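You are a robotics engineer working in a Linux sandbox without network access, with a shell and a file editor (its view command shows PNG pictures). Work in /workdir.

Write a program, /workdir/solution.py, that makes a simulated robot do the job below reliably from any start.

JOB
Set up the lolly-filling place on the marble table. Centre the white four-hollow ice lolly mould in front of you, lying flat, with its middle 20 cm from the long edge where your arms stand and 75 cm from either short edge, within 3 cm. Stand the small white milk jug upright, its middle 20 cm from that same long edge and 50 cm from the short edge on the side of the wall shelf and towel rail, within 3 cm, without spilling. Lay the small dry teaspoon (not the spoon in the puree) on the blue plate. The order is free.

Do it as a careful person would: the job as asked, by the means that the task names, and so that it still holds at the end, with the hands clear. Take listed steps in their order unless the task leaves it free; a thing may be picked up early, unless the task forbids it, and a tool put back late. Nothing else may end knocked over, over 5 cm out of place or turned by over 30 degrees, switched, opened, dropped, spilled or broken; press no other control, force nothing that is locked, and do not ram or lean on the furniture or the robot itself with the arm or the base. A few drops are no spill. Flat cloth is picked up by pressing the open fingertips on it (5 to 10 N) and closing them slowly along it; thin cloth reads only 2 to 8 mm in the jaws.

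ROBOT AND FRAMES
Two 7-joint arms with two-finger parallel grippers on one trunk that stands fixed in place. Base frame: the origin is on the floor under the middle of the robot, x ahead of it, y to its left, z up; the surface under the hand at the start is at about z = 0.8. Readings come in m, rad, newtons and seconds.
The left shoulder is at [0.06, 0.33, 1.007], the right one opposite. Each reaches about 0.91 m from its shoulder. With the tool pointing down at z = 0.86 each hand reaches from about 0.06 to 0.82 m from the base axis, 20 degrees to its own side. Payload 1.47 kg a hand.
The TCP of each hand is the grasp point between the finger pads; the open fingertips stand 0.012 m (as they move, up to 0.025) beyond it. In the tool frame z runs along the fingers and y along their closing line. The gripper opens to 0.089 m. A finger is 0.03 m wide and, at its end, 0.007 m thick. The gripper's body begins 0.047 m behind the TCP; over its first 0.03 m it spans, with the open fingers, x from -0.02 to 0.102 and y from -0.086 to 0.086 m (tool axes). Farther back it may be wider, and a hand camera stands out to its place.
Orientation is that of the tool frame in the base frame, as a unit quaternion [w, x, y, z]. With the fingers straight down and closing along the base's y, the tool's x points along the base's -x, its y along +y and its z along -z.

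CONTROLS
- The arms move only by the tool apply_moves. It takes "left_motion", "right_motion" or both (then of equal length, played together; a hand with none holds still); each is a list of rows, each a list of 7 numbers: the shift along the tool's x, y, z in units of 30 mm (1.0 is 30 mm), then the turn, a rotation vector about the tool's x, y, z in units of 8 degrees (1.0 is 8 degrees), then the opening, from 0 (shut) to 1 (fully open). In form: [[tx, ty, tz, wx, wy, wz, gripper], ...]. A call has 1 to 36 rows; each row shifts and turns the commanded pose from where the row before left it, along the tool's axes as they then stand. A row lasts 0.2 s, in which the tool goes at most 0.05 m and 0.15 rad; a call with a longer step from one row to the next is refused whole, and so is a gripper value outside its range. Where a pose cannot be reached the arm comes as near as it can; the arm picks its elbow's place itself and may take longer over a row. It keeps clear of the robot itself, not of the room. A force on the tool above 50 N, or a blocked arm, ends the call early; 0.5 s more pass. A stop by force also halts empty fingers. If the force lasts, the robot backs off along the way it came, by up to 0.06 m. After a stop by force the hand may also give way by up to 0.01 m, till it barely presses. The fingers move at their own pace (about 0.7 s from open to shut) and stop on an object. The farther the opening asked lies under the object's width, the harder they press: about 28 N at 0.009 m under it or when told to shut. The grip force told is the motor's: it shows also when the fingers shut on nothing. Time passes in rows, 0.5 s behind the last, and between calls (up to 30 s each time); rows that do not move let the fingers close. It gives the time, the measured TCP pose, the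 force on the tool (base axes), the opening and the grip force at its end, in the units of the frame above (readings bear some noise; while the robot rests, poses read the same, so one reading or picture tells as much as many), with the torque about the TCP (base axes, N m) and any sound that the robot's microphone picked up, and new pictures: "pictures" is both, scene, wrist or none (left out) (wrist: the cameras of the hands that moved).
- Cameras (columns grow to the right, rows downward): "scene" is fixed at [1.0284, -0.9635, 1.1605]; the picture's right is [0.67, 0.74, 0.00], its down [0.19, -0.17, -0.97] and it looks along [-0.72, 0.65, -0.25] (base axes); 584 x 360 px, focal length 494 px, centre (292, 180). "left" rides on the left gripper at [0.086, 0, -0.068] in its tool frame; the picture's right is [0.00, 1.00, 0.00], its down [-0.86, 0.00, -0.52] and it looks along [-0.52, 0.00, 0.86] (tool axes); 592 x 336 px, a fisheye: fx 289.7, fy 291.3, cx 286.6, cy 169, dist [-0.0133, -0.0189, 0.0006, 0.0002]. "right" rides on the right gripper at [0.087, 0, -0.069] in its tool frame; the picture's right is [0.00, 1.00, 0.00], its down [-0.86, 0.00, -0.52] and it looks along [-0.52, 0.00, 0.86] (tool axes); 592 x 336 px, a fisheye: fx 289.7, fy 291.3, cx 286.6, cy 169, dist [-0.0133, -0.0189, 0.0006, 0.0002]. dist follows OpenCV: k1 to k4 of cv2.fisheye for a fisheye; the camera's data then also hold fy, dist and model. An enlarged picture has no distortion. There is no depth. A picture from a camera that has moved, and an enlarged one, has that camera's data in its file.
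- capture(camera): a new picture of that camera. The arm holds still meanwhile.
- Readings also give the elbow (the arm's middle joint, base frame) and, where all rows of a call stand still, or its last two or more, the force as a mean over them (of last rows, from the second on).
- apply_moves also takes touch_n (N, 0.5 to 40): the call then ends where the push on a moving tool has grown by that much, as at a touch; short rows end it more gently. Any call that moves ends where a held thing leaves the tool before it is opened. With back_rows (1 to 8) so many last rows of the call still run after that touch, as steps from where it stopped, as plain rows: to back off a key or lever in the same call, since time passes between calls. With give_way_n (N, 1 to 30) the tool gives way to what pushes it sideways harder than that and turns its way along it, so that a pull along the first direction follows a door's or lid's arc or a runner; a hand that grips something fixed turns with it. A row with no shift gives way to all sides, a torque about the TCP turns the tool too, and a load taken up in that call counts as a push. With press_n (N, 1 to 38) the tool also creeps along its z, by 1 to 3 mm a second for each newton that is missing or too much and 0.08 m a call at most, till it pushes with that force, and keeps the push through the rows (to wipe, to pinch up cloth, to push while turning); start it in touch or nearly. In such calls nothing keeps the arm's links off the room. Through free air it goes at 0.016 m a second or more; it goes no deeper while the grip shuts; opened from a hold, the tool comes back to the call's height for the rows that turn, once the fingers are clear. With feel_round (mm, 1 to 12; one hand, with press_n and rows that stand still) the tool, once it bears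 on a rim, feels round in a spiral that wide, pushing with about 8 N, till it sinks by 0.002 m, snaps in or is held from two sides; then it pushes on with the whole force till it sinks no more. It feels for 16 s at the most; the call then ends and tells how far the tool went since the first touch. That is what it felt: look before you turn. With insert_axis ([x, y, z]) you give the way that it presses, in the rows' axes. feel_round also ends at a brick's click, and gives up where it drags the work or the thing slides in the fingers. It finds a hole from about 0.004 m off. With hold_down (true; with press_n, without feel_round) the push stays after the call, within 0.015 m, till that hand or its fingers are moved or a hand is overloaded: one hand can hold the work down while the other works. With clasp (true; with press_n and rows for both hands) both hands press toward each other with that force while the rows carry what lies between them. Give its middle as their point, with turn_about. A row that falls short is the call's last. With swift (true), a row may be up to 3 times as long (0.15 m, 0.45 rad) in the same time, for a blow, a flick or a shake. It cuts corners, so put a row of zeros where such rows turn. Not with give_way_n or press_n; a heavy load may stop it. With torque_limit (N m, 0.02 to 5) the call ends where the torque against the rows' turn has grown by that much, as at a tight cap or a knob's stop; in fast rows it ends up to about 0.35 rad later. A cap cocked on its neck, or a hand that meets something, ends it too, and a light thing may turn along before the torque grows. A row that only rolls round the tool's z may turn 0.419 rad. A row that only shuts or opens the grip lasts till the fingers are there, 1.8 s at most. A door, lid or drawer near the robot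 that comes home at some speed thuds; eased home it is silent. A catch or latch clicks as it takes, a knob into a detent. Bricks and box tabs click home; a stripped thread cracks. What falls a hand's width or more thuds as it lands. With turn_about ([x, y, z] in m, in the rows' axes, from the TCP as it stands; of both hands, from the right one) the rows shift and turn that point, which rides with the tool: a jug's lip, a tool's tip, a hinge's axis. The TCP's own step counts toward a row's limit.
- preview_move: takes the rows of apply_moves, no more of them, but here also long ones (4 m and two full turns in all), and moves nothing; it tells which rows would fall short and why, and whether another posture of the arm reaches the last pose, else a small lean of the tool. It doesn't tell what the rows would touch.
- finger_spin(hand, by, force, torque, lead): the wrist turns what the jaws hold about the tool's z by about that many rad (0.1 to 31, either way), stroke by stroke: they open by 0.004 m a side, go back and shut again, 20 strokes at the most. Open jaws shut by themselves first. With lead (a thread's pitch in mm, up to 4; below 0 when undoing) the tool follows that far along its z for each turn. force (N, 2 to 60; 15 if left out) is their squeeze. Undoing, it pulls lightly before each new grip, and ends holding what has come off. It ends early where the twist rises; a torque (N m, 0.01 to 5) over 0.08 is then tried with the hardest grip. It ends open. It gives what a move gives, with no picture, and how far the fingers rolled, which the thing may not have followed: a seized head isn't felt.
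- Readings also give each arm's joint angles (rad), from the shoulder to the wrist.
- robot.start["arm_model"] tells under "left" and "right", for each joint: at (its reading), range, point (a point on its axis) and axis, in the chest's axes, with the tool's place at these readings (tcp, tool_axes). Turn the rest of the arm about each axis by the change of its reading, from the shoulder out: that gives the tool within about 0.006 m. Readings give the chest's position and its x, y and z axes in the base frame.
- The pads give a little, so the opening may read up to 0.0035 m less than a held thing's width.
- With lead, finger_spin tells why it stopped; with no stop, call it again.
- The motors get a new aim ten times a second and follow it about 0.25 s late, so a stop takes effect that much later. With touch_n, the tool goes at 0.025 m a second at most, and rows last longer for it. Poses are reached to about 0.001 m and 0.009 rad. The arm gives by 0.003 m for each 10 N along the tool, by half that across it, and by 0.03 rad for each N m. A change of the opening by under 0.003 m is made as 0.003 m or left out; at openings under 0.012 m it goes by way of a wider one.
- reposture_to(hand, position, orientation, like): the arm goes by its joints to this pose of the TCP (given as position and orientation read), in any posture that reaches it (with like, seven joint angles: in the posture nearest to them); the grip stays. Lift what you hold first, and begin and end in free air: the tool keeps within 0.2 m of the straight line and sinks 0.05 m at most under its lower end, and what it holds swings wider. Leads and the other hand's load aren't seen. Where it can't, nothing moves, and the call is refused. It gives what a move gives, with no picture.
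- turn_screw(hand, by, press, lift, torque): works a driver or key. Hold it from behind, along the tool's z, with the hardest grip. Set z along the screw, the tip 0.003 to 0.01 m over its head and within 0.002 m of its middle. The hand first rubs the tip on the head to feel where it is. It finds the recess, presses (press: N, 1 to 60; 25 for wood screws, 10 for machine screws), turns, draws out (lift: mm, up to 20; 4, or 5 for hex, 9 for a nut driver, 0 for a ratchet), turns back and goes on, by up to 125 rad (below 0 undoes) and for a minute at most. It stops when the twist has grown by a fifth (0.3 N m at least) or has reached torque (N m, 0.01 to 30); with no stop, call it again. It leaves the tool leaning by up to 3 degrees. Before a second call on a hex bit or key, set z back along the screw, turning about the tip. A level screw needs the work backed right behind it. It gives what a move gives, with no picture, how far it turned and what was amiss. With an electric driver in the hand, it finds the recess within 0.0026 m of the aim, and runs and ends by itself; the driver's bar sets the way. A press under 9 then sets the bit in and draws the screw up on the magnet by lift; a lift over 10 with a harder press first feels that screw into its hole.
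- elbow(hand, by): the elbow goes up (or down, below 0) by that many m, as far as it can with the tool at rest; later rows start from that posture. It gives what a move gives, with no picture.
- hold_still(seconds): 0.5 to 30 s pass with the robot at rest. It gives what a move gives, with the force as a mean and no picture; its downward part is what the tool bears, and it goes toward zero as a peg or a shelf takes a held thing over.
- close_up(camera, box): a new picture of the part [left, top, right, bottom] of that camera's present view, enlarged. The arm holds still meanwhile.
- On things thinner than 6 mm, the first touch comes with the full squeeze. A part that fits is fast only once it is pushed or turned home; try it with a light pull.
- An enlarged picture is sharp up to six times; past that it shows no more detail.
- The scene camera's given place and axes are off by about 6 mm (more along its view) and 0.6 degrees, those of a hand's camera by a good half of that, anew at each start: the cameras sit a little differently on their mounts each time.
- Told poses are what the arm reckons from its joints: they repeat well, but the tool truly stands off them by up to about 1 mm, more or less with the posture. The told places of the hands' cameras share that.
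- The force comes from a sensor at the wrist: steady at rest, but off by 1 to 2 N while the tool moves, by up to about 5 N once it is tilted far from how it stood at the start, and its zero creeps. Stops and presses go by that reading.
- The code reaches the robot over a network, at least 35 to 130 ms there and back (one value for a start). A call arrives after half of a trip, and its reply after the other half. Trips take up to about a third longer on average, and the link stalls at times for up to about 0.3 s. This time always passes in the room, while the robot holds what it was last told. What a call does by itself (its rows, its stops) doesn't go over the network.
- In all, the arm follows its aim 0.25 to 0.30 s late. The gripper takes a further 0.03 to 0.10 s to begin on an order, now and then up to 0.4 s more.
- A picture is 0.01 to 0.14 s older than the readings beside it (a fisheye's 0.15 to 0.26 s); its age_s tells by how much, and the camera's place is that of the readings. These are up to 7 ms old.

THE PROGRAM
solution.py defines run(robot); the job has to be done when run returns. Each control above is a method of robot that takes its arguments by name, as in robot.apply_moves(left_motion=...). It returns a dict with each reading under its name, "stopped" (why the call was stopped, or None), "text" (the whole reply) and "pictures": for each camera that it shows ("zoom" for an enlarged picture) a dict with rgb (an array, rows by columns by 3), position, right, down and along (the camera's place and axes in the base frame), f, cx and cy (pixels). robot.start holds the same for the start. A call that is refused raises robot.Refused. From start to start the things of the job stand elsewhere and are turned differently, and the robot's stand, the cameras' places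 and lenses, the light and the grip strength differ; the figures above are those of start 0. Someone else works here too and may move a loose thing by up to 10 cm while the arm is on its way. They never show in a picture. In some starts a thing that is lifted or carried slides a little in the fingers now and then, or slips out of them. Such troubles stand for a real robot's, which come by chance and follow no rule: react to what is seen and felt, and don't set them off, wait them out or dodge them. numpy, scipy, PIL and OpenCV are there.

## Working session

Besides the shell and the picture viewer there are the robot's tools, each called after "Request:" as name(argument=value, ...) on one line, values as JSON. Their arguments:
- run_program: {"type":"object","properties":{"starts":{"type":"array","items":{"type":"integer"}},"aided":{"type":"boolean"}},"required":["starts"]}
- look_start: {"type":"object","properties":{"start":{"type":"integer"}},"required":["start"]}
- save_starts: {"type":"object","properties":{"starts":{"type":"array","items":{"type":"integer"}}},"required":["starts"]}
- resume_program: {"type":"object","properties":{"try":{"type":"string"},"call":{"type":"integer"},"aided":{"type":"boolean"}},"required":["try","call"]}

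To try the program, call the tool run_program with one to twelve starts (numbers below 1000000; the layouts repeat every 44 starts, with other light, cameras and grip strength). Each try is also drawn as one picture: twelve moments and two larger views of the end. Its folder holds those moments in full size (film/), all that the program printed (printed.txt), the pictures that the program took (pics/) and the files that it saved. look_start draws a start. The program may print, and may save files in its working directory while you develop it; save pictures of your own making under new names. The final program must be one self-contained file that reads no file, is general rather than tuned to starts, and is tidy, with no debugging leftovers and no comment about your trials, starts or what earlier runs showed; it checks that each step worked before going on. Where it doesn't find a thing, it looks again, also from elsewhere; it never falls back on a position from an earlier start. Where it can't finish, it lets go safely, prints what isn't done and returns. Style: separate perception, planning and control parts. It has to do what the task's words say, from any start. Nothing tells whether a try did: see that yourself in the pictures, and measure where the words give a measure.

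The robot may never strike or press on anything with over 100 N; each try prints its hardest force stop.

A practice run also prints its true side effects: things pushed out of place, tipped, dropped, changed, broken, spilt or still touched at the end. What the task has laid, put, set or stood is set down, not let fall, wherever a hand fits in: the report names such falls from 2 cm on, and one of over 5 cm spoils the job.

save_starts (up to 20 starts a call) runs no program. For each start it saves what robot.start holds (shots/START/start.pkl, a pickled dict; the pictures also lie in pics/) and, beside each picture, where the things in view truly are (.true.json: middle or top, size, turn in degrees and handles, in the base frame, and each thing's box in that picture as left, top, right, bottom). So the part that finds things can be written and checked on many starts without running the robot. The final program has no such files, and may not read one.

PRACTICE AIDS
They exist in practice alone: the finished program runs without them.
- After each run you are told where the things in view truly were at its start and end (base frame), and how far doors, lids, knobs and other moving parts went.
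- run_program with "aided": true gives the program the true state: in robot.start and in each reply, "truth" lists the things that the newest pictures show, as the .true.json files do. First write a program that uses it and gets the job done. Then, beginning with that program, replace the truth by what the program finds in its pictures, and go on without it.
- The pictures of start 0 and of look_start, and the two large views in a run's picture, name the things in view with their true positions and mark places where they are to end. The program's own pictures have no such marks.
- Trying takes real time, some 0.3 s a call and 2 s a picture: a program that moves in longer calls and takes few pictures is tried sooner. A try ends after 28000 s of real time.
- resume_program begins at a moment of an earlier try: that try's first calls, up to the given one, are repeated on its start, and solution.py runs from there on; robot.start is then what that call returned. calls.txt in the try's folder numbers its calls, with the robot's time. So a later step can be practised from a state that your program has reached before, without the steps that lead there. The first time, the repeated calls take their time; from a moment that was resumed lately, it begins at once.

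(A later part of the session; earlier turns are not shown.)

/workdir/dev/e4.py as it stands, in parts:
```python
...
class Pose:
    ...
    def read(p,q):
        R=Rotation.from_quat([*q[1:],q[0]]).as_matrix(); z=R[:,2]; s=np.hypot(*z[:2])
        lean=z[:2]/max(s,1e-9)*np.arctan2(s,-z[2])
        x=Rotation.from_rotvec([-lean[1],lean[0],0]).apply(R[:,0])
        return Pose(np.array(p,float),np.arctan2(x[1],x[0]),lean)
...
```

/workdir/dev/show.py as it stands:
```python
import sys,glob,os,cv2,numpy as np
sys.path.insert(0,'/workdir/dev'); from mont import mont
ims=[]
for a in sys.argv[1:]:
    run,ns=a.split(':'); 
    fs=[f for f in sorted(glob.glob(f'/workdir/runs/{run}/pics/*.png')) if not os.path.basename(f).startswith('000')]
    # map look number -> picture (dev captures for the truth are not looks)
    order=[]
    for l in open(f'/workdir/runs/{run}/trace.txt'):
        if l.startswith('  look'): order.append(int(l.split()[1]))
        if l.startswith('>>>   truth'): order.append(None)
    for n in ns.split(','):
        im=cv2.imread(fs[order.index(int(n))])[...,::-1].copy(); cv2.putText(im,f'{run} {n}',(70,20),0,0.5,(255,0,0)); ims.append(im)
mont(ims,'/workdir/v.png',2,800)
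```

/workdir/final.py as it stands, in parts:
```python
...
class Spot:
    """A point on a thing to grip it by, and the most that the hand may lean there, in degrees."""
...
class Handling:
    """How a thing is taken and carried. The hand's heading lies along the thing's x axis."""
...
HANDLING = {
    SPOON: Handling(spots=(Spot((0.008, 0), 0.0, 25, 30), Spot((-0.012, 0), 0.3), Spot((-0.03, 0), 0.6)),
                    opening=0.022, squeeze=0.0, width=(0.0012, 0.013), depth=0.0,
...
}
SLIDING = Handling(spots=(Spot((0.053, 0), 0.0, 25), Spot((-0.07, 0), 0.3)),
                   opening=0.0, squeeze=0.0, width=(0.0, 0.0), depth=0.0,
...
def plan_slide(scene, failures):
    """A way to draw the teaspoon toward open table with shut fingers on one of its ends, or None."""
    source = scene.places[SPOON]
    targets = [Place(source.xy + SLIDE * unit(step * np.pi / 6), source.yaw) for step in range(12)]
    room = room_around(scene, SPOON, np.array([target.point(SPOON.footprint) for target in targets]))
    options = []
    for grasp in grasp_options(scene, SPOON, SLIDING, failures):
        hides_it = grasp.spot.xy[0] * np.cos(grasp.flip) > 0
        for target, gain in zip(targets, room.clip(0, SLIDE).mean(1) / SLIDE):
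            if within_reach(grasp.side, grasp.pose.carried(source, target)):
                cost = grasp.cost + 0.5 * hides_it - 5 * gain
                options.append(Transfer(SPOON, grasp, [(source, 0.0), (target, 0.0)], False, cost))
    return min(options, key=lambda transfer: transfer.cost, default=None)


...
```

```bash
cd /workdir && awk '/DROP at/{n++} n==3' runs/030_start104/trace.txt | grep -v "cand\|unmoved\|  look" | cut -c1-190 | head -190
```

```text
>>> DROP at [-0.0866  0.0756] 0.115 radial -112 lift 0.033
left to [0.4209 0.317  0.905 ] v 0.08 t None err [-0.0003  0.0004  0.0002]  [0.7, 0.3, 0.2] 0.0221 q7 0.281 elb 1.3021 [0.0279, 0.3051] 309.8 
left to [0.4209 0.317  0.865 ] v 0.025 t 4.0 err [ 0.0004 -0.0002 -0.0008]  [0.5, 0.1, 0.1] 0.0221 q7 0.298 elb 1.3039 [0.0519, 0.3109] 313.2 
left to [0.4213 0.3168 0.82  ] v 0.008 t 3.0 err [0.     0.0004 0.0116] stopped in row 23 (left hand): the force on the tool changed [-0.2, -0.1, 1.8] 0.0221 q7 0.321 elb 1.3039 [0.0771, 0.3
left to [0.4213 0.3172 0.8326] v 0.01 t None err [0.0001 0.     0.0002]  [0.6, 0.2, -0.1] 0.0221 q7 0.319 elb 1.3041 [0.076, 0.318] 319.5 
grip 0.0 0.0065 [0.8, 0.2, 0.0]
left to [0.4215 0.3171 0.858 ] v 0.03 t None err [-0.0006 -0.0001 -0.0004]  [0.7, 0.3, -0.3] 0.0065 q7 0.304 elb 1.304 [0.0559, 0.313] 323.6 
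left to [0.5114 0.2537 0.858 ] v 0.1 t None err [-0.0002 -0.0005  0.0001]  [0.5, 0.1, 0.0] 0.0065 q7 0.702 elb 1.2922 [0.145, 0.328] 326.0 
grip 0.022 0.0221 [0.5, 0.3, 0.2]
left to [0.5111 0.2532 0.965 ] v 0.08 t None err [ 0.0005 -0.0006 -0.0005]  [0.7, 0.5, -0.1] 0.0221 q7 0.653 elb 1.3022 [0.101, 0.3189] 330.4 
  match teaspoon 1 True (0.74, array([0.5232, 0.249 ]), -151, 0.0)
== end of go
>>>   truth ([0.522, 0.247, 0.807], -152.0) belief (array([0.5232, 0.249 ]), -151, np.float64(0.74), 0.0)
PLAN teaspoon ('left', 0.0, (-0.03, 0), array([0., 0.]), 'floor', 0.0, np.False_, 0.72, True, 1.72, array([0.43  , 0.3307]), -136, np.float64(0.03000000000000002))
left to [0.5494 0.2636 0.965 ] v 0.2 t None err [-0.0001  0.0004 -0.0008]  [0.3, 0.1, -0.1] 0.0221 q7 -2.47 elb 1.294 [0.138, 0.328] 337.8 
  match teaspoon 1 True (0.63, array([0.5224, 0.2517]), -151, 0.0)
left to [0.5486 0.2663 0.885 ] v 0.08 t None err [ 0.0001 -0.0001  0.0007]  [0.5, 0.2, 0.1] 0.0221 q7 -2.44 elb 1.2859 [0.163, 0.3331] 340.4 
left to [0.5486 0.2663 0.845 ] v 0.025 t 4.0 err [ 0.0001 -0.0003 -0.0002]  [0.5, 0.2, 0.2] 0.0221 q7 -2.407 elb 1.277 [0.1841, 0.341] 343.7 
left to [0.5487 0.266  0.82  ] v 0.008 t 3.0 err [ 0.0003 -0.0004  0.0055] stopped in row 14 (left hand): the force on the tool changed [0.5, 0.1, 0.4] 0.0221 q7 -2.389 elb 1.2729 [0.1939, 0
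left to [0.549  0.2656 0.8265] v 0.01 t None err [-0.0003  0.      0.    ]  [0.7, 0.4, 0.1] 0.0221 q7 -2.391 elb 1.273 [0.1929, 0.343] 348.3 
grip 0.0 0.0029 [2.0, -0.4, 3.3]
left to [0.5561 0.2536 0.8328] v 0.06 t None err [-0.0003 -0.0002 -0.0012]  [0.3, 0.2, -0.1] 0.0029 q7 -2.363 elb 1.2708 [0.198, 0.3411] 352.1 
left to [0.5558 0.2534 0.855 ] v 0.03 t None err [-0.0006  0.     -0.0074] stopped in row 5 (left hand): the held thing left the tool;  [0.6, 0.0, 0.2] 0.0 q7 -2.377 elb 1.275 [0.1889, 0.339
>>> teaspoon: it slipped out of the fingers
grip 0.022 0.0221 [0.6, 0.1, -0.1]
left to [0.5553 0.2537 0.965 ] v 0.08 t None err [-0.0003 -0.0004  0.0003]  [0.4, 0.1, -0.2] 0.0221 q7 -2.442 elb 1.292 [0.145, 0.3302] 358.3 
  match teaspoon 1 True (0.56, array([0.5258, 0.2544]), -171, 0.0)
== end of go
PLAN teaspoon ('right', 3.1, (0.008, 0), array([20., -0.]), 'floor', 0.02, np.True_, 2.04, True, 2.94, array([0.43  , 0.3307]), -156, np.float64(0.03))
left to [0.33 0.58 1.1 ] v 0.2 t None err [0.0004 0.0001 0.0009]  [0.4, 0.2, 0.1] 0.0888 q7 -0.091 elb 1.2988 [0.03, 0.281] 365.9 
right to [0.5094 0.2517 0.9686] v 0.2 t None err [ 0.0008  0.     -0.001 ]  [0.2, 0.3, 0.0] 0.0223 q7 1.014 elb 1.16 [0.224, -0.1339] 371.6 
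  match teaspoon 1 False (0.56, array([0.5258, 0.2544]), -171, 0.0)
>>> teaspoon: not made out from above, looking from other sides
right to [0.4887 0.2078 1.0222] v 0.2 t None err [ 0.     -0.0001  0.0003]  [0.3, 0.5, 0.1] 0.0888 q7 1.447 elb 1.2241 [0.2149, -0.197] 375.5 
right to [0.4887 0.2078 1.0222] v 0.2 t None err [-0.0002  0.0001  0.0008]  [0.5, 0.6, 0.5] 0.0888 q7 0.209 elb 1.217 [0.229, -0.2039] 379.0 
right to [0.4887 0.2078 1.0222] v 0.2 t None err [ 0.0001  0.0004 -0.0003]  [0.3, 0.2, 0.3] 0.0888 q7 -1.021 elb 1.2059 [0.247, -0.2119] 382.5 
  match teaspoon 3 True (0.4, array([0.5267, 0.2494]), -172, 0.0)
right to [0.5103 0.247  0.9686] v 0.2 t None err [-0.0001 -0.0002  0.    ]  [0.4, 0.2, -0.1] 0.0221 q7 1.028 elb 1.1679 [0.2211, -0.138] 389.1 
right to [0.5103 0.247  0.9086] v 0.08 t None err [ 0.0005 -0.0002 -0.0004]  [0.2, -0.1, 0.5] 0.0221 q7 1.1 elb 1.161 [0.23, -0.1399] 391.1 
right to [0.5103 0.247  0.8686] v 0.025 t 4.0 err [-0.0006 -0.      0.0003]  [0.6, 0.4, 0.2] 0.0221 q7 1.127 elb 1.1511 [0.234, -0.1362] 394.3 
right to [0.5103 0.247  0.8501] v 0.008 t 4.0 err [ 0.0004  0.0002 -0.0002]  [0.6, 0.3, 0.2] 0.0221 q7 1.15 elb 1.1457 [0.2359, -0.1351] 397.7 
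grip 0.0 0.0 [0.4, 0.1, 0.3]
>>> teaspoon: the jaws closed to 0 mm, which is not its width
grip 0.022 0.0221 [0.4, 0.1, 0.2]
right to [0.5107 0.2472 0.9686] v 0.08 t None err [-0.0007  0.     -0.0001]  [0.3, 0.3, 0.1] 0.0221 q7 1.03 elb 1.166 [0.2219, -0.1371] 404.3 
  match teaspoon 1 False (0.4, array([0.5264, 0.2495]), -172, 0.0)
>>> teaspoon: not made out from above, looking from other sides
right to [0.4891 0.2032 1.0222] v 0.2 t None err [-0.0002 -0.0004 -0.0003]  [0.9, 0.2, 0.4] 0.0888 q7 1.449 elb 1.226 [0.2141, -0.1999] 408.0 
right to [0.4891 0.2032 1.0222] v 0.2 t None err [-0.0006  0.0007  0.0003]  [0.3, 0.4, 0.6] 0.0888 q7 0.206 elb 1.22 [0.2279, -0.207] 411.5 
right to [0.4891 0.2032 1.0222] v 0.2 t None err [0.0001 0.     0.0003]  [0.5, 0.4, 0.3] 0.0888 q7 -1.014 elb 1.2101 [0.2461, -0.2181] 414.8 
  match teaspoon 3 True (0.37, array([0.5264, 0.2496]), -171, 0.0)
== end of go
PLAN teaspoon ('left', 3.1, (0.008, 0), array([0., 0.]), 'floor', 0.02, np.True_, 1.82, True, 3.2, array([0.43  , 0.3307]), -171, np.float64(0.03000000000000002))
right to [ 0.33 -0.58  1.1 ] v 0.2 t None err [-0.0003 -0.0005 -0.0009]  [0.4, 0.3, 0.1] 0.0888 q7 -0.131 elb 1.2989 [0.039, -0.2738] 423.6 
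left to [0.5185 0.2484 0.965 ] v 0.2 t None err [-0.0013 -0.0005 -0.0009]  [0.5, 0.4, 0.2] 0.0216 q7 0.307 elb 1.301 [0.108, 0.3188] 427.2 
  match teaspoon 1 True (0.56, array([0.5264, 0.2511]), -170, 0.0)
left to [0.5185 0.2497 0.905 ] v 0.08 t None err [-0.0007  0.0003 -0.0009]  [0.6, 0.2, 0.2] 0.0216 q7 0.41 elb 1.2959 [0.131, 0.332] 429.7 
left to [0.5185 0.2497 0.865 ] v 0.025 t 4.0 err [ 0.0006 -0.0001  0.0003]  [0.4, 0.2, 0.0] 0.0216 q7 0.45 elb 1.2901 [0.1519, 0.343] 432.9 
left to [0.5185 0.2497 0.8465] v 0.008 t 4.0 err [ 0.0003 -0.0003  0.    ]  [0.6, 0.0, -0.1] 0.0216 q7 0.482 elb 1.2862 [0.1633, 0.349] 436.3 
grip 0.0 0.0 [0.7, 0.0, 0.0]
>>> teaspoon: the jaws closed to 0 mm, which is not its width
grip 0.022 0.0221 [0.8, -0.1, 0.2]
left to [0.5187 0.2494 0.965 ] v 0.08 t None err [-0.0012 -0.0004 -0.0003]  [0.6, 0.0, -0.4] 0.0221 q7 0.34 elb 1.3009 [0.1071, 0.3189] 443.2 
  match teaspoon 1 True (0.54, array([0.5266, 0.2509]), -170, 0.0)
== end of go
PLAN teaspoon ('right', 0.0, (0.008, 0), array([-20.,   0.]), 'floor', 0.02, np.True_, 2.52, True, 3.42, array([0.43  , 0.3307]), -155, np.float64(0.03))
left to [0.33 0.58 1.1 ] v 0.2 t None err [0.0016 0.001  0.0005]  [0.7, 0.1, -0.1] 0.0888 q7 -0.099 elb 1.2991 [0.032, 0.2801] 447.8 
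right to [0.5103 0.248  0.9686] v 0.2 t None err [ 0.003  -0.0008 -0.0038]  [0.6, 0.0, 0.0] 0.0216 q7 -2.04 elb 1.151 [0.248, -0.149] 457.1 
  match teaspoon 1 True (0.52, array([0.5283, 0.2502]), -171, 0.0)
right to [0.512  0.2475 0.9086] v 0.08 t None err [ 0.0007 -0.0008 -0.0001]  [0.6, 0.4, 0.0] 0.0216 q7 -1.957 elb 1.141 [0.2611, -0.1561] 459.6 
right to [0.512  0.2475 0.8686] v 0.025 t 4.0 err [ 0.0003 -0.0003 -0.0002]  [0.3, 0.1, 0.3] 0.0216 q7 -1.915 elb 1.131 [0.2672, -0.156] 462.8 
right to [0.512  0.2475 0.8501] v 0.008 t 4.0 err [-0.0001  0.0002  0.001 ]  [0.2, 0.5, 0.1] 0.0216 q7 -1.906 elb 1.1259 [0.2691, -0.1551] 466.2 
grip 0.0 0.0 [0.2, 0.6, 0.2]
>>> teaspoon: the jaws closed to 0 mm, which is not its width
grip 0.022 0.0221 [0.2, 0.7, 0.2]
right to [0.5119 0.2477 0.9686] v 0.08 t None err [-0.0001  0.0007  0.001 ]  [0.4, 0.6, 0.1] 0.0221 q7 -2.046 elb 1.15 [0.2459, -0.1472] 472.9 
  match teaspoon 1 True (0.54, array([0.5267, 0.2498]), -171, 0.0)
== end of go
PLAN teaspoon ('right', 3.1, (0.008, 0), array([20., -0.]), 'floor', 0.02, np.True_, 2.89, True, 3.81, array([0.43  , 0.3307]), -156, np.float64(0.03))
left to [0.33 0.58 1.1 ] v 0.2 t None err [-0.0007 -0.0004 -0.0005]  [0.6, 0.1, -0.1] 0.0888 q7 -0.101 elb 1.2991 [0.031, 0.2781] 475.6 
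right to [0.5104 0.2472 0.9686] v 0.2 t None err [-0.0005 -0.0002 -0.001 ]  [0.5, 0.4, 0.4] 0.0221 q7 1.037 elb 1.1651 [0.227, -0.1411] 481.8 
  match teaspoon 1 False (0.54, array([0.5267, 0.2498]), -171, 0.0)
>>> teaspoon: not made out from above, looking from other sides
right to [0.4894 0.2034 1.0222] v 0.2 t None err [0.0001 0.0003 0.0008]  [0.7, 0.3, 0.3] 0.0888 q7 1.47 elb 1.2231 [0.2191, -0.2011] 485.7 
right to [0.4894 0.2034 1.0222] v 0.2 t None err [ 0.0001  0.0004 -0.0008]  [0.2, 0.3, 0.7] 0.0888 q7 0.236 elb 1.2148 [0.237, -0.2119] 489.2 
right to [0.4894 0.2034 1.0222] v 0.2 t None err [-0.0003  0.0001  0.0002]  [0.3, 0.2, 0.2] 0.0888 q7 -0.988 elb 1.2051 [0.254, -0.2201] 492.8 
  match teaspoon 3 True (0.42, array([0.5266, 0.2488]), -172, 0.0)
right to [0.5102 0.2464 0.9686] v 0.2 t None err [ 0.0005 -0.      0.0005]  [0.6, 0.4, 0.3] 0.0216 q7 1.059 elb 1.1632 [0.2281, -0.141] 499.4 
right to [0.5102 0.2464 0.9086] v 0.08 t None err [ 0.0003 -0.0006 -0.0004]  [0.3, 0.2, 0.3] 0.0216 q7 1.124 elb 1.159 [0.235, -0.1428] 501.4 
right to [0.5102 0.2464 0.8686] v 0.025 t 4.0 err [-0.0003  0.0008  0.0006]  [0.7, 0.2, 0.4] 0.0216 q7 1.157 elb 1.1491 [0.24, -0.1413] 504.7 
right to [0.5102 0.2464 0.8501] v 0.008 t 4.0 err [ 0.0009 -0.0002  0.    ]  [0.6, 0.4, 0.5] 0.0216 q7 1.185 elb 1.1428 [0.2461, -0.1413] 508.1 
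grip 0.0 0.0 [0.6, 0.3, 0.3]
>>> teaspoon: the jaws closed to 0 mm, which is not its width
grip 0.022 0.0221 [0.5, 0.3, 0.5]
right to [0.5111 0.2461 0.9686] v 0.08 t None err [-0.001  -0.0004  0.    ]  [0.6, 0.3, 0.0] 0.0221 q7 1.061 elb 1.1641 [0.228, -0.141] 514.5 
  match teaspoon 1 False (0.42, array([0.5265, 0.248 ]), -172, 0.0)
>>> teaspoon: not made out from above, looking from other sides
right to [0.4891 0.2017 1.0222] v 0.2 t None err [-0.0003 -0.0003 -0.0007]  [0.6, 0.5, 0.2] 0.0888 q7 1.478 elb 1.2251 [0.2189, -0.2048] 518.4 
right to [0.4891 0.2017 1.0222] v 0.2 t None err [-0.0002  0.0001 -0.0001]  [0.9, 0.2, 0.8] 0.0888 q7 0.241 elb 1.2171 [0.2371, -0.2151] 521.9 
right to [0.4891 0.2017 1.0222] v 0.2 t None err [-0.0005  0.0001 -0.0003]  [0.9, 0.3, 0.3] 0.0888 q7 -0.981 elb 1.2061 [0.2541, -0.224] 525.4 
  match teaspoon 3 True (0.4, array([0.5259, 0.2491]), -172, 0.0)
== end of go
PLAN teaspoon ('left', 3.1, (0.008, 0), array([0., 0.]), 'floor', 0.02, np.True_, 2.67, True, 4.05, array([0.43  , 0.3307]), -172, np.float64(0.03000000000000002))
right to [ 0.33 -0.58  1.1 ] v 0.2 t None err [ 0.0008 -0.0005 -0.0003]  [1.1, 0.3, 0.2] 0.0888 q7 -0.176 elb 1.297 [0.054, -0.2619] 534.2 
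left to [0.518 0.248 0.965] v 0.2 t None err [-0.0005 -0.0006  0.0002]  [0.5, 0.0, -0.2] 0.0216 q7 0.311 elb 1.3001 [0.1099, 0.3199] 537.7 
  match teaspoon 1 True (0.55, array([0.5258, 0.2509]), -170, 0.0)
left to [0.5179 0.2495 0.905 ] v 0.08 t None err [ 0.0003  0.001  -0.0004]  [0.8, -0.1, -0.4] 0.0216 q7 0.384 elb 1.296 [0.1309, 0.3321] 540.2 
left to [0.5179 0.2495 0.865 ] v 0.025 t 4.0 err [ 0.0001 -0.0001 -0.0005]  [0.7, 0.1, -0.2] 0.0216 q7 0.464 elb 1.2898 [0.151, 0.3461] 543.4 
left to [0.5179 0.2495 0.8465] v 0.008 t 4.0 err [ 0.0003 -0.0007  0.    ]  [0.7, 0.3, -0.5] 0.0216 q7 0.49 elb 1.285 [0.163, 0.3518] 546.7 
grip 0.0 0.0 [0.6, 0.1, -0.3]
>>> teaspoon: the jaws closed to 0 mm, which is not its width
grip 0.022 0.0221 [0.6, 0.3, -0.3]
left to [0.5181 0.2492 0.965 ] v 0.08 t None err [0.0006 0.0003 0.0001]  [0.5, 0.1, -0.3] 0.0221 q7 0.332 elb 1.2999 [0.1091, 0.3191] 553.2 
  match teaspoon 1 True (0.54, array([0.5247, 0.2506]), -170, 0.0)
== end of go
PLAN teaspoon ('right', 0.0, (0.008, 0), array([-20.,   0.]), 'floor', 0.02, np.True_, 3.37, True, 4.28, array([0.43  , 0.3307]), -155, np.float64(0.03))
left to [0.33 0.58 1.1 ] v 0.2 t None err [-0.0015  0.0011 -0.0016]  [0.8, 0.2, -0.5] 0.0888 q7 -0.099 elb 1.2991 [0.03, 0.2791] 557.8 
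right to [0.5085 0.2477 0.9686] v 0.2 t None err [-0.0017 -0.0001 -0.0017]  [0.2, 0.0, 0.4] 0.0216 q7 -2.011 elb 1.1499 [0.2529, -0.154] 567.0 
  match teaspoon 1 True (0.56, array([0.5259, 0.2506]), -171, 0.0)
right to [0.5096 0.2479 0.9086] v 0.08 t None err [ 0.0002  0.0009 -0.0005]  [0.2, 0.1, 0.5] 0.0216 q7 -1.936 elb 1.1349 [0.267, -0.1589] 569.5 
right to [0.5096 0.2479 0.8686] v 0.025 t 4.0 err [ 0.0003 -0.0007  0.0005]  [0.7, 0.2, 0.6] 0.0216 q7 -1.894 elb 1.126 [0.274, -0.1612] 572.6 
right to [0.5096 0.2479 0.8501] v 0.008 t 4.0 err [-0.0006  0.0005 -0.0008]  [0.7, 0.4, 0.7] 0.0216 q7 -1.874 elb 1.1199 [0.275, -0.1571] 576.0 
grip 0.0 0.0 [0.6, 0.3, 0.6]
>>> teaspoon: the jaws closed to 0 mm, which is not its width
grip 0.022 0.0221 [0.7, 0.2, 0.5]
right to [0.5091 0.2484 0.9686] v 0.08 t None err [ 0.0003 -0.0005  0.0005]  [0.6, 0.5, 0.3] 0.0221 q7 -2.018 elb 1.1471 [0.2509, -0.1489] 582.7 
  match teaspoon 1 True (0.54, array([0.5264, 0.2498]), -170, 0.0)
== end of go
PLAN teaspoon ('right', 3.1, (0.008, 0), array([20., -0.]), 'floor', 0.02, np.True_, 3.74, True, 4.67, array([0.43  , 0.3307]), -155, np.float64(0.03))
left to [0.33 0.58 1.1 ] v 0.2 t None err [ 0.0002 -0.001  -0.0003]  [0.7, 0.1, -0.4] 0.0888 q7 -0.094 elb 1.299 [0.031, 0.279] 585.4 
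right to [0.5101 0.247  0.9686] v 0.2 t None err [-0.001   0.0014  0.0005]  [0.8, 0.0, 0.2] 0.0221 q7 1.059 elb 1.16 [0.2339, -0.1441] 591.7 
  match teaspoon 1 False (0.54, array([0.5264, 0.2498]), -170, 0.0)
>>> teaspoon: not made out from above, looking from other sides
right to [0.4891 0.2034 1.0222] v 0.2 t None err [-0.     -0.0008 -0.0002]  [0.8, 0.2, -0.2] 0.0883 q7 1.534 elb 1.218 [0.2342, -0.2129] 595.5 
right to [0.4891 0.2034 1.0222] v 0.2 t None err [-0.0001  0.0007  0.0002]  [0.3, 0.6, 0.2] 0.0883 q7 0.295 elb 1.2049 [0.252, -0.218] 599.0 
right to [0.4891 0.2034 1.0222] v 0.2 t None err [-0.0002 -0.0004 -0.0004]  [0.5, 0.2, 0.5] 0.0883 q7 -0.942 elb 1.1941 [0.2669, -0.226] 602.5 
  match teaspoon 3 True (0.41, array([0.5259, 0.2487]), -172, 0.0)
left to [0.33 0.58 1.1 ] v 0.2 t None err [ 0.0009 -0.0001  0.0002]  [0.5, 0.2, -0.5] 0.0888 q7 -0.101 elb 1.299 [0.0322, 0.2808] 605.5 
right to [0.5095 0.2464 0.9686] v 0.2 t None err [0.0007 0.0002 0.0011]  [0.9, 0.3, 0.7] 0.0216 q7 1.103 elb 1.16 [0.2371, -0.1459] 610.4 
right to [0.5095 0.2464 0.9086] v 0.08 t None err [-0.0005 -0.0004 -0.0014]  [0.5, -0.1, 0.5] 0.0216 q7 1.175 elb 1.1499 [0.2488, -0.1499] 612.4 
right to [0.5095 0.2464 0.8686] v 0.025 t 4.0 err [0.0007 0.     0.0004]  [0.5, 0.2, 0.6] 0.0216 q7 1.21 elb 1.1429 [0.255, -0.15] 615.6 
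right to [0.5095 0.2464 0.8501] v 0.008 t 4.0 err [-0.     -0.0002 -0.0002]  [0.3, 0.1, 0.8] 0.0216 q7 1.234 elb 1.1369 [0.257, -0.148] 618.9 
grip 0.0 0.0 [0.1, 0.0, 0.8]
>>> teaspoon: the jaws closed to 0 mm, which is not its width
grip 0.022 0.0221 [0.1, 0.1, 0.8]
right to [0.5095 0.2463 0.9686] v 0.08 t None err [-0.0007  0.0003 -0.0005]  [0.3, 0.2, 0.2] 0.0221 q7 1.101 elb 1.1602 [0.236, -0.145] 625.8 
  match teaspoon 1 False (0.41, array([0.5252, 0.2489]), -172, 0.0)
>>> teaspoon: not made out from above, looking from other sides
right to [0.4879 0.2025 1.0222] v 0.2 t None err [ 0.0005 -0.0002  0.0001]  [0.3, 0.6, 0.3] 0.0888 q7 1.539 elb 1.2149 [0.238, -0.2131] 629.6 
right to [0.4879 0.2025 1.0222] v 0.2 t None err [ 0.0008 -0.0001 -0.0001]  [0.5, 0.3, 0.4] 0.0888 q7 0.316 elb 1.2049 [0.254, -0.2211] 633.1 
   ELBOW [0.254, -0.2211, 1.2049] -> [0.2019, -0.193, 1.2289] q7 0.103 []
right to [0.4879 0.2025 1.0222] v 0.2 t None err [-0.0006  0.      0.0002]  [0.2, 0.4, 0.7] 0.0888 q7 -1.141 elb 1.2251 [0.2169, -0.2032] 638.0 
  match teaspoon 3 True (0.42, array([0.5265, 0.2495]), -172, 0.0)
== end of go
PLAN teaspoon ('left', 3.1, (0.008, 0), array([0., 0.]), 'floor', 0.02, np.True_, 3.52, True, 4.9, array([0.43  , 0.3307]), -172, np.float64(0.03000000000000002))
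right to [ 0.33 -0.58  1.1 ] v 0.2 t None err [-0.0022 -0.0004 -0.0044]  [0.5, 0.4, 0.1] 0.0888 q7 0.023 elb 1.2981 [0.0021, -0.3108] 646.6 
left to [0.5185 0.2483 0.965 ] v 0.2 t None err [-0.0001  0.001  -0.0016]  [0.3, 0.2, -0.6] 0.0223 q7 0.309 elb 1.3001 [0.109, 0.3192] 650.0 
  match teaspoon 1 True (0.52, array([0.5251, 0.2506]), -170, 0.0)
left to [0.5172 0.2492 0.905 ] v 0.08 t None err [-0.0003  0.001  -0.0007]  [0.4, 0.0, -0.4] 0.0223 q7 0.401 elb 1.2961 [0.1311, 0.3319] 652.5 
left to [0.5172 0.2492 0.865 ] v 0.025 t 4.0 err [ 0.0002 -0.0001  0.0001]  [0.1, 0.3, -0.7] 0.0223 q7 0.454 elb 1.2899 [0.1519, 0.3441] 655.7 
left to [0.5172 0.2492 0.8465] v 0.008 t 4.0 err [0.0004 0.0005 0.0001]  [0.2, 0.5, -0.4] 0.0223 q7 0.475 elb 1.2861 [0.1611, 0.3489] 659.1 
grip 0.0 0.0 [0.3, 0.1, -0.3]
>>> teaspoon: the jaws closed to 0 mm, which is not its width
grip 0.022 0.0221 [0.4, 0.5, -0.3]
left to [0.5176 0.2497 0.965 ] v 0.08 t None err [ 0.0002 -0.0011 -0.0003]  [0.5, 0.3, -0.5] 0.0221 q7 0.332 elb 1.301 [0.1071, 0.318] 665.6 
  match teaspoon 1 True (0.54, array([0.5248, 0.2514]), -172, 0.0)
== end of go
PLAN teaspoon ('right', 0.0, (0.008, 0), array([-20.,   0.]), 'floor', 0.02, np.True_, 4.22, True, 5.11, array([0.43  , 0.3307]), -157, np.float64(0.03))
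left to [0.33 0.58 1.1 ] v 0.2 t None err [-0.0005 -0.0001  0.0008]  [0.4, 0.0, -0.6] 0.0888 q7 -0.103 elb 1.2991 [0.032, 0.2781] 670.3 
right to [0.5085 0.2491 0.9686] v 0.2 t None err [ 0.0009 -0.0004 -0.0015]  [0.4, 0.2, 0.6] 0.0223 q7 -2.091 elb 1.1603 [0.226, -0.1359] 679.5 
  match teaspoon 1 True (0.52, array([0.5285, 0.249 ]), -170, 0.0)
right to [0.5122 0.2462 0.9086] v 0.08 t None err [-0.0003  0.0005  0.0005]  [0.4, 0.4, 0.7] 0.0223 q7 -2.053 elb 1.1601 [0.2352, -0.1441] 682.0 
right to [0.5122 0.2462 0.8686] v 0.025 t 4.0 err [ 0.0001  0.0001 -0.0001]  [0.3, 0.5, 0.5] 0.0223 q7 -2.016 elb 1.152 [0.2411, -0.143] 685.4 
right to [0.5122 0.2462 0.8501] v 0.008 t 4.0 err [ 0.0001 -0.0002  0.0006]  [0.4, 0.3, 0.6] 0.0223 q7 -2.007 elb 1.1441 [0.243, -0.14] 688.8 
grip 0.0 0.0 [0.6, 0.2, 0.6]
>>> teaspoon: the jaws closed to 0 mm, which is not its width
grip 0.022 0.0221 [0.4, 0.3, 0.7]
right to [0.5122 0.2459 0.9686] v 0.08 t None err [-0.0004 -0.0003  0.0005]  [0.5, 0.5, 0.3] 0.0221 q7 -2.124 elb 1.1648 [0.2269, -0.141] 695.4 
  match teaspoon 1 True (0.51, array([0.5263, 0.2502]), -171, 0.0)
== end of go
PLAN teaspoon ('right', 3.1, (0.008, 0), array([20., -0.]), 'floor', 0.02, np.True_, 4.59, True, 5.51, array([0.43  , 0.3307]), -156, np.float64(0.03))
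right to [0.51   0.2476 0.9686] v 0.2 t None err [ 0.0007  0.0002 -0.0007]  [0.4, 0.0, 0.3] 0.0221 q7 0.901 elb 1.171 [0.1981, -0.1231] 702.8 
  match teaspoon 1 False (0.51, array([0.5263, 0.2502]), -171, 0.0)
>>> teaspoon: not made out from above, looking from other sides
right to [0.4891 0.2038 1.0222] v 0.2 t None err [0.0004 0.0001 0.0005]  [0.3, 0.4, 0.3] 0.0888 q7 1.302 elb 1.2289 [0.1851, -0.176] 706.5 
right to [0.4891 0.2038 1.0222] v 0.2 t None err [ 0.0009 -0.0001 -0.0002]  [0.5, 0.5, 0.8] 0.0888 q7 0.061 elb 1.2289 [0.198, -0.1879] 710.0 
right to [0.4891 0.2038 1.0222] v 0.2 t None err [-0.0007 -0.0002 -0.0002]  [0.7, 0.2, 0.5] 0.0888 q7 -1.164 elb 1.2269 [0.2109, -0.1993] 713.3 
  match teaspoon 3 True (0.41, array([0.5266, 0.2491]), -172, 0.0)
right to [0.5102 0.2468 0.9686] v 0.2 t None err [0.0003 0.0001 0.0006]  [0.3, 0.2, 0.7] 0.0216 q7 0.925 elb 1.1701 [0.1969, -0.1221] 719.7 
right to [0.5102 0.2468 0.9086] v 0.08 t None err [ 0.0006  0.0003 -0.0002]  [0.2, 0.3, 0.4] 0.0216 q7 0.967 elb 1.166 [0.1992, -0.1199] 721.7 
```

```bash
cd /workdir && awk '/DROP at/{n++} n==3' runs/030_start104/trace.txt | grep "  look" | head -8; grep -n " 35[0-9]\.[0-9]" runs/030_start104/calls.txt | cut -c1-100; N=$(awk '/DROP at/{n++} n==3' runs/030_start104/trace.txt | grep "  look" | sed -n '3p;7p;9p;16p' | awk '{print $2}' | paste -sd,); echo $N; python3 dev/show.py 030_start104:$N
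```

```text
  look 48 left
  look 49 left
  look 50 left
  look 51 left
  look 52 left
  look 53 left
  look 54 left
  look 55 right
168:168 350.3 s apply_moves
169:169 352.1 s apply_moves
170:170 353.4 s apply_moves
171:171 355.5 s apply_moves
172:172 358.3 s apply_moves
173:173 358.4 s capture
50,54,56,63
```

View /workdir/v.png

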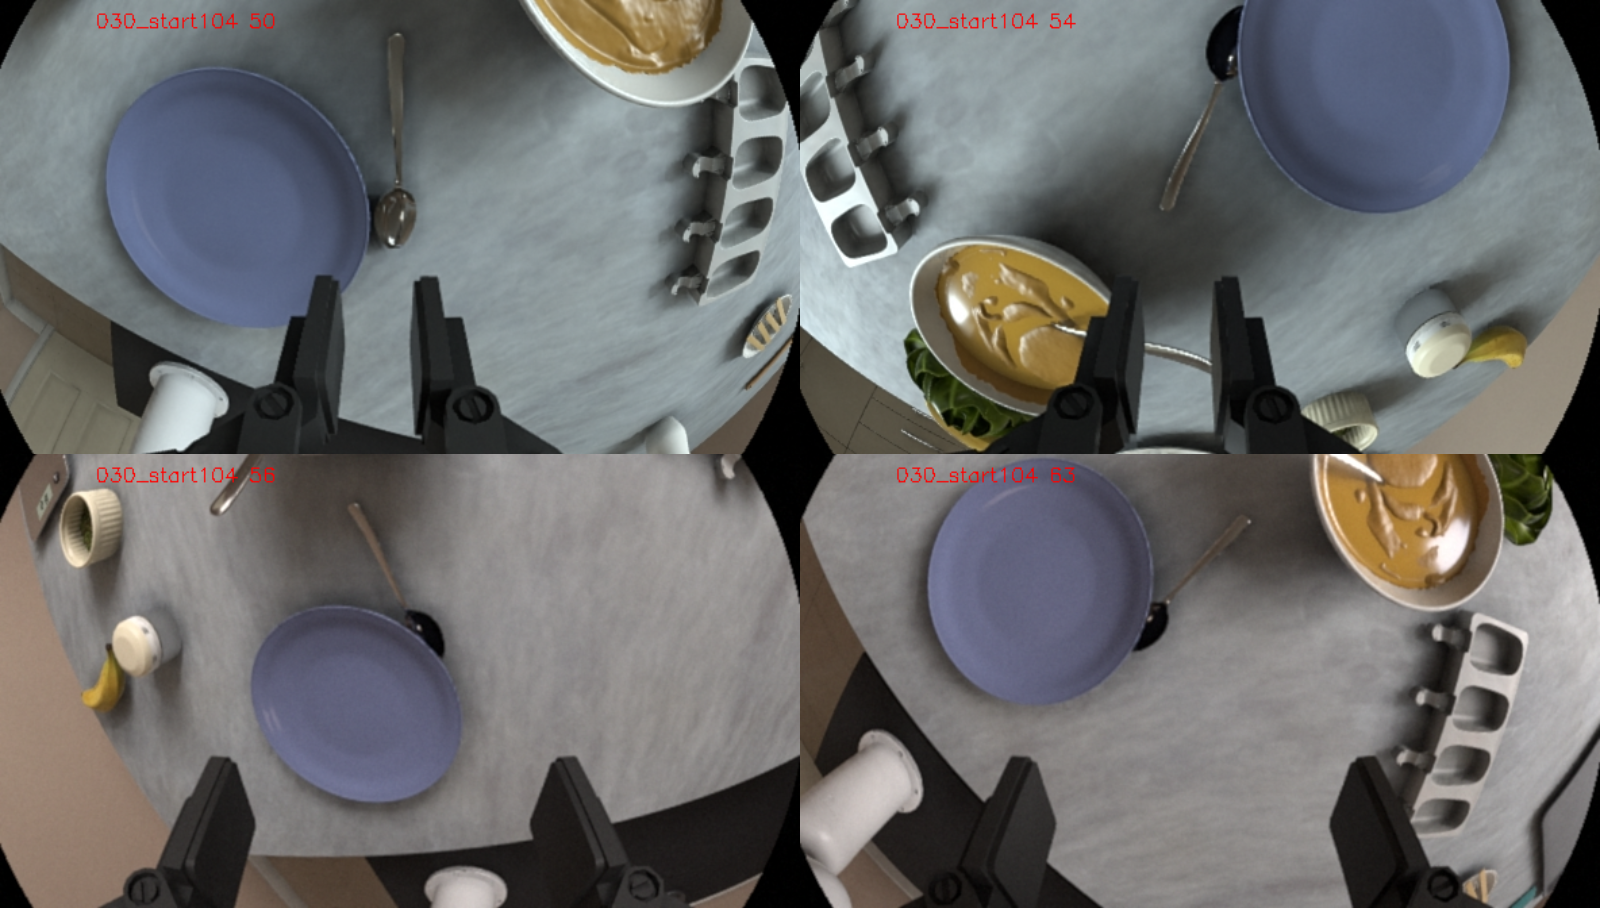

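```bash
cd /workdir && python3 - <<'EOF'
p='src/f_plan.py'; s=open(p).read()
s=s.replace("Spot((-0.012, 0), 0.3), Spot((-0.03, 0), 0.6)),","Spot((-0.012, 0), 0.3, 15), Spot((-0.03, 0), 0.6, 10)),")
s=s.replace("SLIDING = Handling(spots=(Spot((0.053, 0), 0.0, 25), Spot((-0.07, 0), 0.3)),","SLIDING = Handling(spots=(Spot((0.053, 0), 0.0, 25), Spot((-0.07, 0), 0.3), Spot((-0.03, 0), 0.5, 25)),")
s=s.replace("with shut fingers on one of its ends, or None","with shut fingers pressing on it, or None")
open(p,'w').write(s)
EOF
bash dev/build.sh tail; awk 'length>120' final.py
```

```text
1434 solution.py
```

Request:
resume_program(try="030_start104", call=173, aided=true)

```text
start 104: the program ran to its end; ended at 1017 s after 249 calls; force stops 0; side effects: none; picture: runs/031_start104/film.png
truly, at the start (base frame, m): milk jug middle [0.35, -0.368, 0.85], turned -90.0 degrees; marble table top [0.65, 0.05, 0.8], turned -90.0 degrees; teaspoon middle [0.7, -0.2, 0.807], turned -90.0 degrees; dessert plate top [0.43, 0.33, 0.806], turned -90.0 degrees; ice lolly mould middle [0.654, -0.022, 0.813], turned -137.0 degrees; lolly stick middle [0.564, -0.335, 0.821], turned -87.0 degrees; side plate middle [0.43, 0.33, 0.81], turned -90.0 degrees; spoon middle [0.669, 0.246, 0.857], turned -50.0 degrees; lolly stick middle [0.584, -0.335, 0.821], turned -92.0 degrees; bowl middle [0.702, 0.207, 0.837], turned -90.0 degrees; lolly stick middle [0.605, -0.335, 0.821], turned -88.0 degrees; saucer middle [0.595, -0.335, 0.81], turned -90.0 degrees; lolly stick middle [0.626, -0.335, 0.821], turned -94.0 degrees
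truly, at the end (base frame, m): milk jug middle [0.428, -0.209, 0.85], turned -90.0 degrees; marble table top [0.65, 0.05, 0.8], turned -90.0 degrees; teaspoon middle [0.525, 0.249, 0.807], turned -169.0 degrees; dessert plate top [0.43, 0.33, 0.806], turned -90.0 degrees; ice lolly mould middle [0.416, 0.049, 0.813], turned -90.0 degrees; dial middle [0.57, 0.52, 0.848], turned to 0.0 degrees (shut 0.0, open 355.0); banana middle [0.55, 0.68, 0.819], turned -78.0 degrees; kitchen timer middle [0.57, 0.52, 0.817], turned -102.0 degrees; side plate middle [0.43, 0.33, 0.81], turned -90.0 degrees; silicone spatula middle [0.62, -0.57, 0.806], turned -8.0 degrees; lolly stick middle [0.564, -0.335, 0.821], turned -87.0 degrees
truly, parts that move: dial turns from 0 (shut) to 355 (open) degrees: 0 at the start, 0 to 0 on the way, 0 at the end; kitchen scale tare button slides from 0 (shut) to 2 (open) mm: -0 at the start, -0 to -0 on the way, -0 at the end
Not done: the teaspoon is not on the blue plate.
```

```bash
cd /workdir && grep -n "cand\|match\|PLAN\|>>>" runs/031_start104/trace.txt | cut -c1-190 | head -90
```

```text
29:    cand [(0.92, [0.43, 0.333], 0), (0.92, [0.43, 0.333], 175), (0.69, [0.942, 0.453], -180)]
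30:  match plate 12 True (0.92, array([0.4304, 0.3328]), 0, 0.0)
31:    cand [(0.6, [0.667, -0.036], -47), (0.6, [0.667, -0.035], -47), (0.43, [0.623, -0.077], -47)]
32:  match mould 12 True (0.6, array([ 0.6667, -0.0355]), -47, 0.0)
33:    cand [(0.64, [0.348, -0.351], -87), (0.33, [0.727, 0.529], 160), (0.32, [0.973, -0.292], -86)]
34:  match jug 12 True (0.64, array([ 0.3485, -0.3513]), -87, 0.0)
35:    cand [(0.49, [0.564, 0.702], 101), (0.47, [0.676, -0.552], 170), (0.43, [0.558, -0.558], 173)]
36:    cand [(0.5, [0.563, 0.699], 101), (0.43, [0.831, 0.673], 91), (0.4, [0.677, -0.548], 173)]
37:    cand [(0.5, [0.561, 0.692], 102), (0.44, [0.829, 0.669], 89), (0.41, [0.828, 0.686], -70)]
38:  match teaspoon 12 True (0.38, array([0.828 , 0.6864]), -70, 0.014)
39:PLAN teaspoon None
40:PLAN mould ('right', 0.0, (0, 0), array([ 5., -0.]), 'floor', 0.0, np.False_, 0.16, True, 0.53, array([0.438, 0.05 ]), 0, np.float64(0.014))
44:    cand [(0.6, [0.67, -0.038], -47), (0.46, [0.625, -0.079], -48), (0.42, [0.714, 0.003], -47)]
45:  match mould 1 True (0.6, array([ 0.6696, -0.0384]), -47, 0.0)
48:    cand [(0.55, [0.669, -0.039], -47), (0.39, [0.625, -0.08], -48)]
52:    cand [(0.45, [0.67, -0.042], -46), (0.33, [0.627, -0.082], -47)]
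62:    cand [(0.67, [0.438, 0.048], 0), (0.67, [0.438, 0.048], 0), (0.53, [0.438, 0.108], 0)]
63:  match mould 1 True (0.67, array([0.4379, 0.0479]), 0, 0.0)
65:PLAN teaspoon None
66:PLAN jug ('right', 0.0, (0, 0), array([0., 0.]), 'floor', 0.0, np.False_, 0.07, True, 0.27, array([ 0.4275, -0.1905]), -87, np.float64(0.014))
69:    cand [(0.69, [0.35, -0.35], -87), (0.4, [0.352, -0.368], -89), (0.33, [0.24, -0.253], -75)]
70:  match jug 1 True (0.69, array([ 0.3495, -0.3503]), -87, 0.0)
73:    cand [(0.66, [0.35, -0.35], -88), (0.42, [0.259, -0.34], -85)]
77:    cand [(0.58, [0.351, -0.351], -89), (0.4, [0.267, -0.26], 82)]
87:    cand [(0.74, [0.43, -0.189], -90), (0.43, [0.43, -0.208], -89), (0.33, [0.433, -0.301], 93)]
88:  match jug 1 True (0.74, array([ 0.43  , -0.1894]), -90, 0.0)
90:PLAN teaspoon None
101:    cand [(0.92, [0.43, 0.333], -7), (0.92, [0.43, 0.333], -177), (0.92, [0.43, 0.333], -170)]
102:  match plate 4 True (0.92, array([0.4304, 0.3329]), -7, 0.0)
103:    cand [(0.2, [0.718, 0.604], -165), (0.19, [0.721, 0.609], -163), (0.14, [0.695, 0.626], -153)]
104:    cand [(0.2, [0.715, 0.596], -166), (0.2, [0.715, 0.599], -164), (0.14, [0.692, 0.62], -152)]
105:    cand [(0.2, [0.711, 0.591], -165), (0.13, [0.699, 0.618], 29), (0.13, [0.682, 0.636], 39)]
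106:  match teaspoon 4 False (0.38, array([0.828 , 0.6864]), -70, 0.014)
133:    cand [(0.92, [0.43, 0.333], -180), (0.92, [0.429, 0.333], 2), (0.71, [0.941, 0.452], -177)]
134:  match plate 12 True (0.92, array([0.4295, 0.3328]), -180, 0.0)
135:    cand [(0.59, [0.434, 0.05], 0), (0.59, [0.434, 0.05], 0), (0.46, [0.434, 0.11], 0)]
136:  match mould 12 True (0.59, array([0.4338, 0.0499]), 0, 0.0)
137:    cand [(0.64, [0.428, -0.19], -94), (0.33, [0.946, 0.488], -100), (0.33, [0.737, 0.54], -23)]
138:  match jug 12 True (0.64, array([ 0.428 , -0.1901]), -94, 0.0)
139:    cand [(0.48, [0.679, -0.554], 173), (0.46, [0.562, 0.701], 100), (0.43, [0.558, -0.557], 174)]
140:    cand [(0.49, [0.562, 0.698], 101), (0.43, [0.678, -0.549], 174), (0.43, [0.68, -0.602], 171)]
141:    cand [(0.48, [0.56, 0.697], 101), (0.44, [0.951, 0.464], -52), (0.43, [0.831, 0.664], -78)]
142:  match teaspoon 12 True (0.35, array([0.8286, 0.6872]), -73, 0.014)
170:    cand [(0.92, [0.431, 0.332], 1), (0.92, [0.431, 0.332], 5), (0.69, [0.941, 0.453], 180)]
171:  match plate 12 True (0.92, array([0.4307, 0.332 ]), 1, 0.0)
172:    cand [(0.61, [0.434, 0.05], 0), (0.61, [0.434, 0.05], 0), (0.47, [0.434, 0.11], 0)]
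173:  match mould 12 True (0.61, array([0.4337, 0.0499]), 0, 0.0)
174:    cand [(0.64, [0.428, -0.19], -92), (0.35, [0.729, 0.529], -18), (0.31, [0.924, 0.424], 89)]
175:  match jug 12 True (0.64, array([ 0.4276, -0.1903]), -92, 0.0)
176:    cand [(0.47, [0.565, 0.701], 101), (0.46, [0.678, -0.552], 170), (0.43, [0.831, 0.68], 91)]
177:    cand [(0.48, [0.563, 0.699], 101), (0.44, [0.831, 0.671], 92), (0.4, [0.861, 0.678], 96)]
178:    cand [(0.48, [0.562, 0.694], 101), (0.45, [0.829, 0.667], 91), (0.43, [0.941, 0.585], -163)]
179:  match teaspoon 12 True (0.38, array([0.8308, 0.6897]), -72, 0.007)
180:PLAN teaspoon None
193:    cand [(0.91, [0.431, 0.332], 2), (0.91, [0.431, 0.333], -9), (0.91, [0.431, 0.333], 5)]
194:  match plate 4 True (0.91, array([0.4306, 0.3325]), 2, 0.0)
195:    cand [(0.2, [0.718, 0.602], -166), (0.2, [0.717, 0.602], -166), (0.2, [0.718, 0.602], -166)]
196:    cand [(0.21, [0.714, 0.595], -167), (0.21, [0.714, 0.596], -167), (0.21, [0.715, 0.595], -167)]
197:    cand [(0.21, [0.711, 0.59], -165), (0.15, [0.695, 0.623], 31), (0.09, [0.735, 0.588], -146)]
198:  match teaspoon 4 False (0.38, array([0.8308, 0.6897]), -72, 0.007)
225:    cand [(0.92, [0.43, 0.333], -1), (0.92, [0.43, 0.333], 169), (0.71, [0.942, 0.452], 1)]
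226:  match plate 12 True (0.92, array([0.43  , 0.3328]), -1, 0.0)
227:    cand [(0.6, [0.434, 0.05], 0), (0.6, [0.433, 0.05], 0), (0.46, [0.433, 0.11], 0)]
228:  match mould 12 True (0.6, array([0.4335, 0.0498]), 0, 0.0)
229:    cand [(0.65, [0.428, -0.191], -94), (0.32, [0.266, 0.002], 92), (0.32, [0.95, 0.486], -95)]
230:  match jug 12 True (0.65, array([ 0.4278, -0.1905]), -94, 0.0)
231:    cand [(0.48, [0.681, -0.553], 170), (0.46, [0.563, 0.7], 100), (0.43, [0.558, -0.559], 174)]
232:    cand [(0.49, [0.562, 0.697], 100), (0.42, [0.68, -0.603], 171), (0.42, [0.681, -0.55], 174)]
233:    cand [(0.48, [0.561, 0.694], 101), (0.44, [0.951, 0.465], -53), (0.42, [0.83, 0.667], 93)]
234:  match teaspoon 12 True (0.4, array([0.8314, 0.697 ]), -72, 0.0)
261:    cand [(0.91, [0.431, 0.333], -1), (0.91, [0.431, 0.333], 169), (0.7, [0.941, 0.453], 1)]
262:  match plate 12 True (0.91, array([0.4308, 0.3328]), -1, 0.0)
263:    cand [(0.58, [0.433, 0.051], 0), (0.58, [0.433, 0.051], 0), (0.45, [0.434, 0.111], 0)]
264:  match mould 12 True (0.58, array([0.4334, 0.0507]), 0, 0.0)
265:    cand [(0.64, [0.428, -0.19], -91), (0.34, [0.729, 0.528], -17), (0.31, [0.923, 0.425], 89)]
266:  match jug 12 True (0.64, array([ 0.4279, -0.1898]), -91, 0.0)
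267:    cand [(0.46, [0.565, 0.702], 101), (0.46, [0.676, -0.553], 171), (0.44, [0.833, 0.673], -75)]
268:    cand [(0.49, [0.564, 0.698], 101), (0.42, [0.832, 0.661], -79), (0.41, [0.86, 0.679], 98)]
269:    cand [(0.5, [0.562, 0.7], 99), (0.44, [0.83, 0.657], -79), (0.41, [0.858, 0.673], 97)]
270:  match teaspoon 12 True (0.4, array([0.8307, 0.6945]), -70, 0.0)
271:PLAN teaspoon None
282:    cand [(0.92, [0.43, 0.333], 1), (0.92, [0.43, 0.333], -4), (0.92, [0.43, 0.333], -169)]
283:  match plate 4 True (0.92, array([0.4304, 0.3327]), 1, 0.0)
284:    cand [(0.2, [0.72, 0.596], -169), (0.2, [0.72, 0.596], -169), (0.16, [0.702, 0.624], -154)]
285:    cand [(0.21, [0.716, 0.59], -169), (0.15, [0.698, 0.617], -153), (0.13, [0.732, 0.591], -140)]
286:    cand [(0.21, [0.712, 0.584], -168), (0.13, [0.729, 0.584], -141), (0.12, [0.703, 0.611], -131)]
287:  match teaspoon 4 False (0.4, array([0.8307, 0.6945]), -70, 0.0)
314:    cand [(0.92, [0.43, 0.332], -1), (0.92, [0.43, 0.333], -176), (0.7, [0.942, 0.452], -1)]
315:  match plate 12 True (0.92, array([0.4301, 0.3325]), -1, 0.0)
316:    cand [(0.58, [0.433, 0.05], 0), (0.58, [0.433, 0.05], 0), (0.45, [0.433, 0.11], 0)]
```

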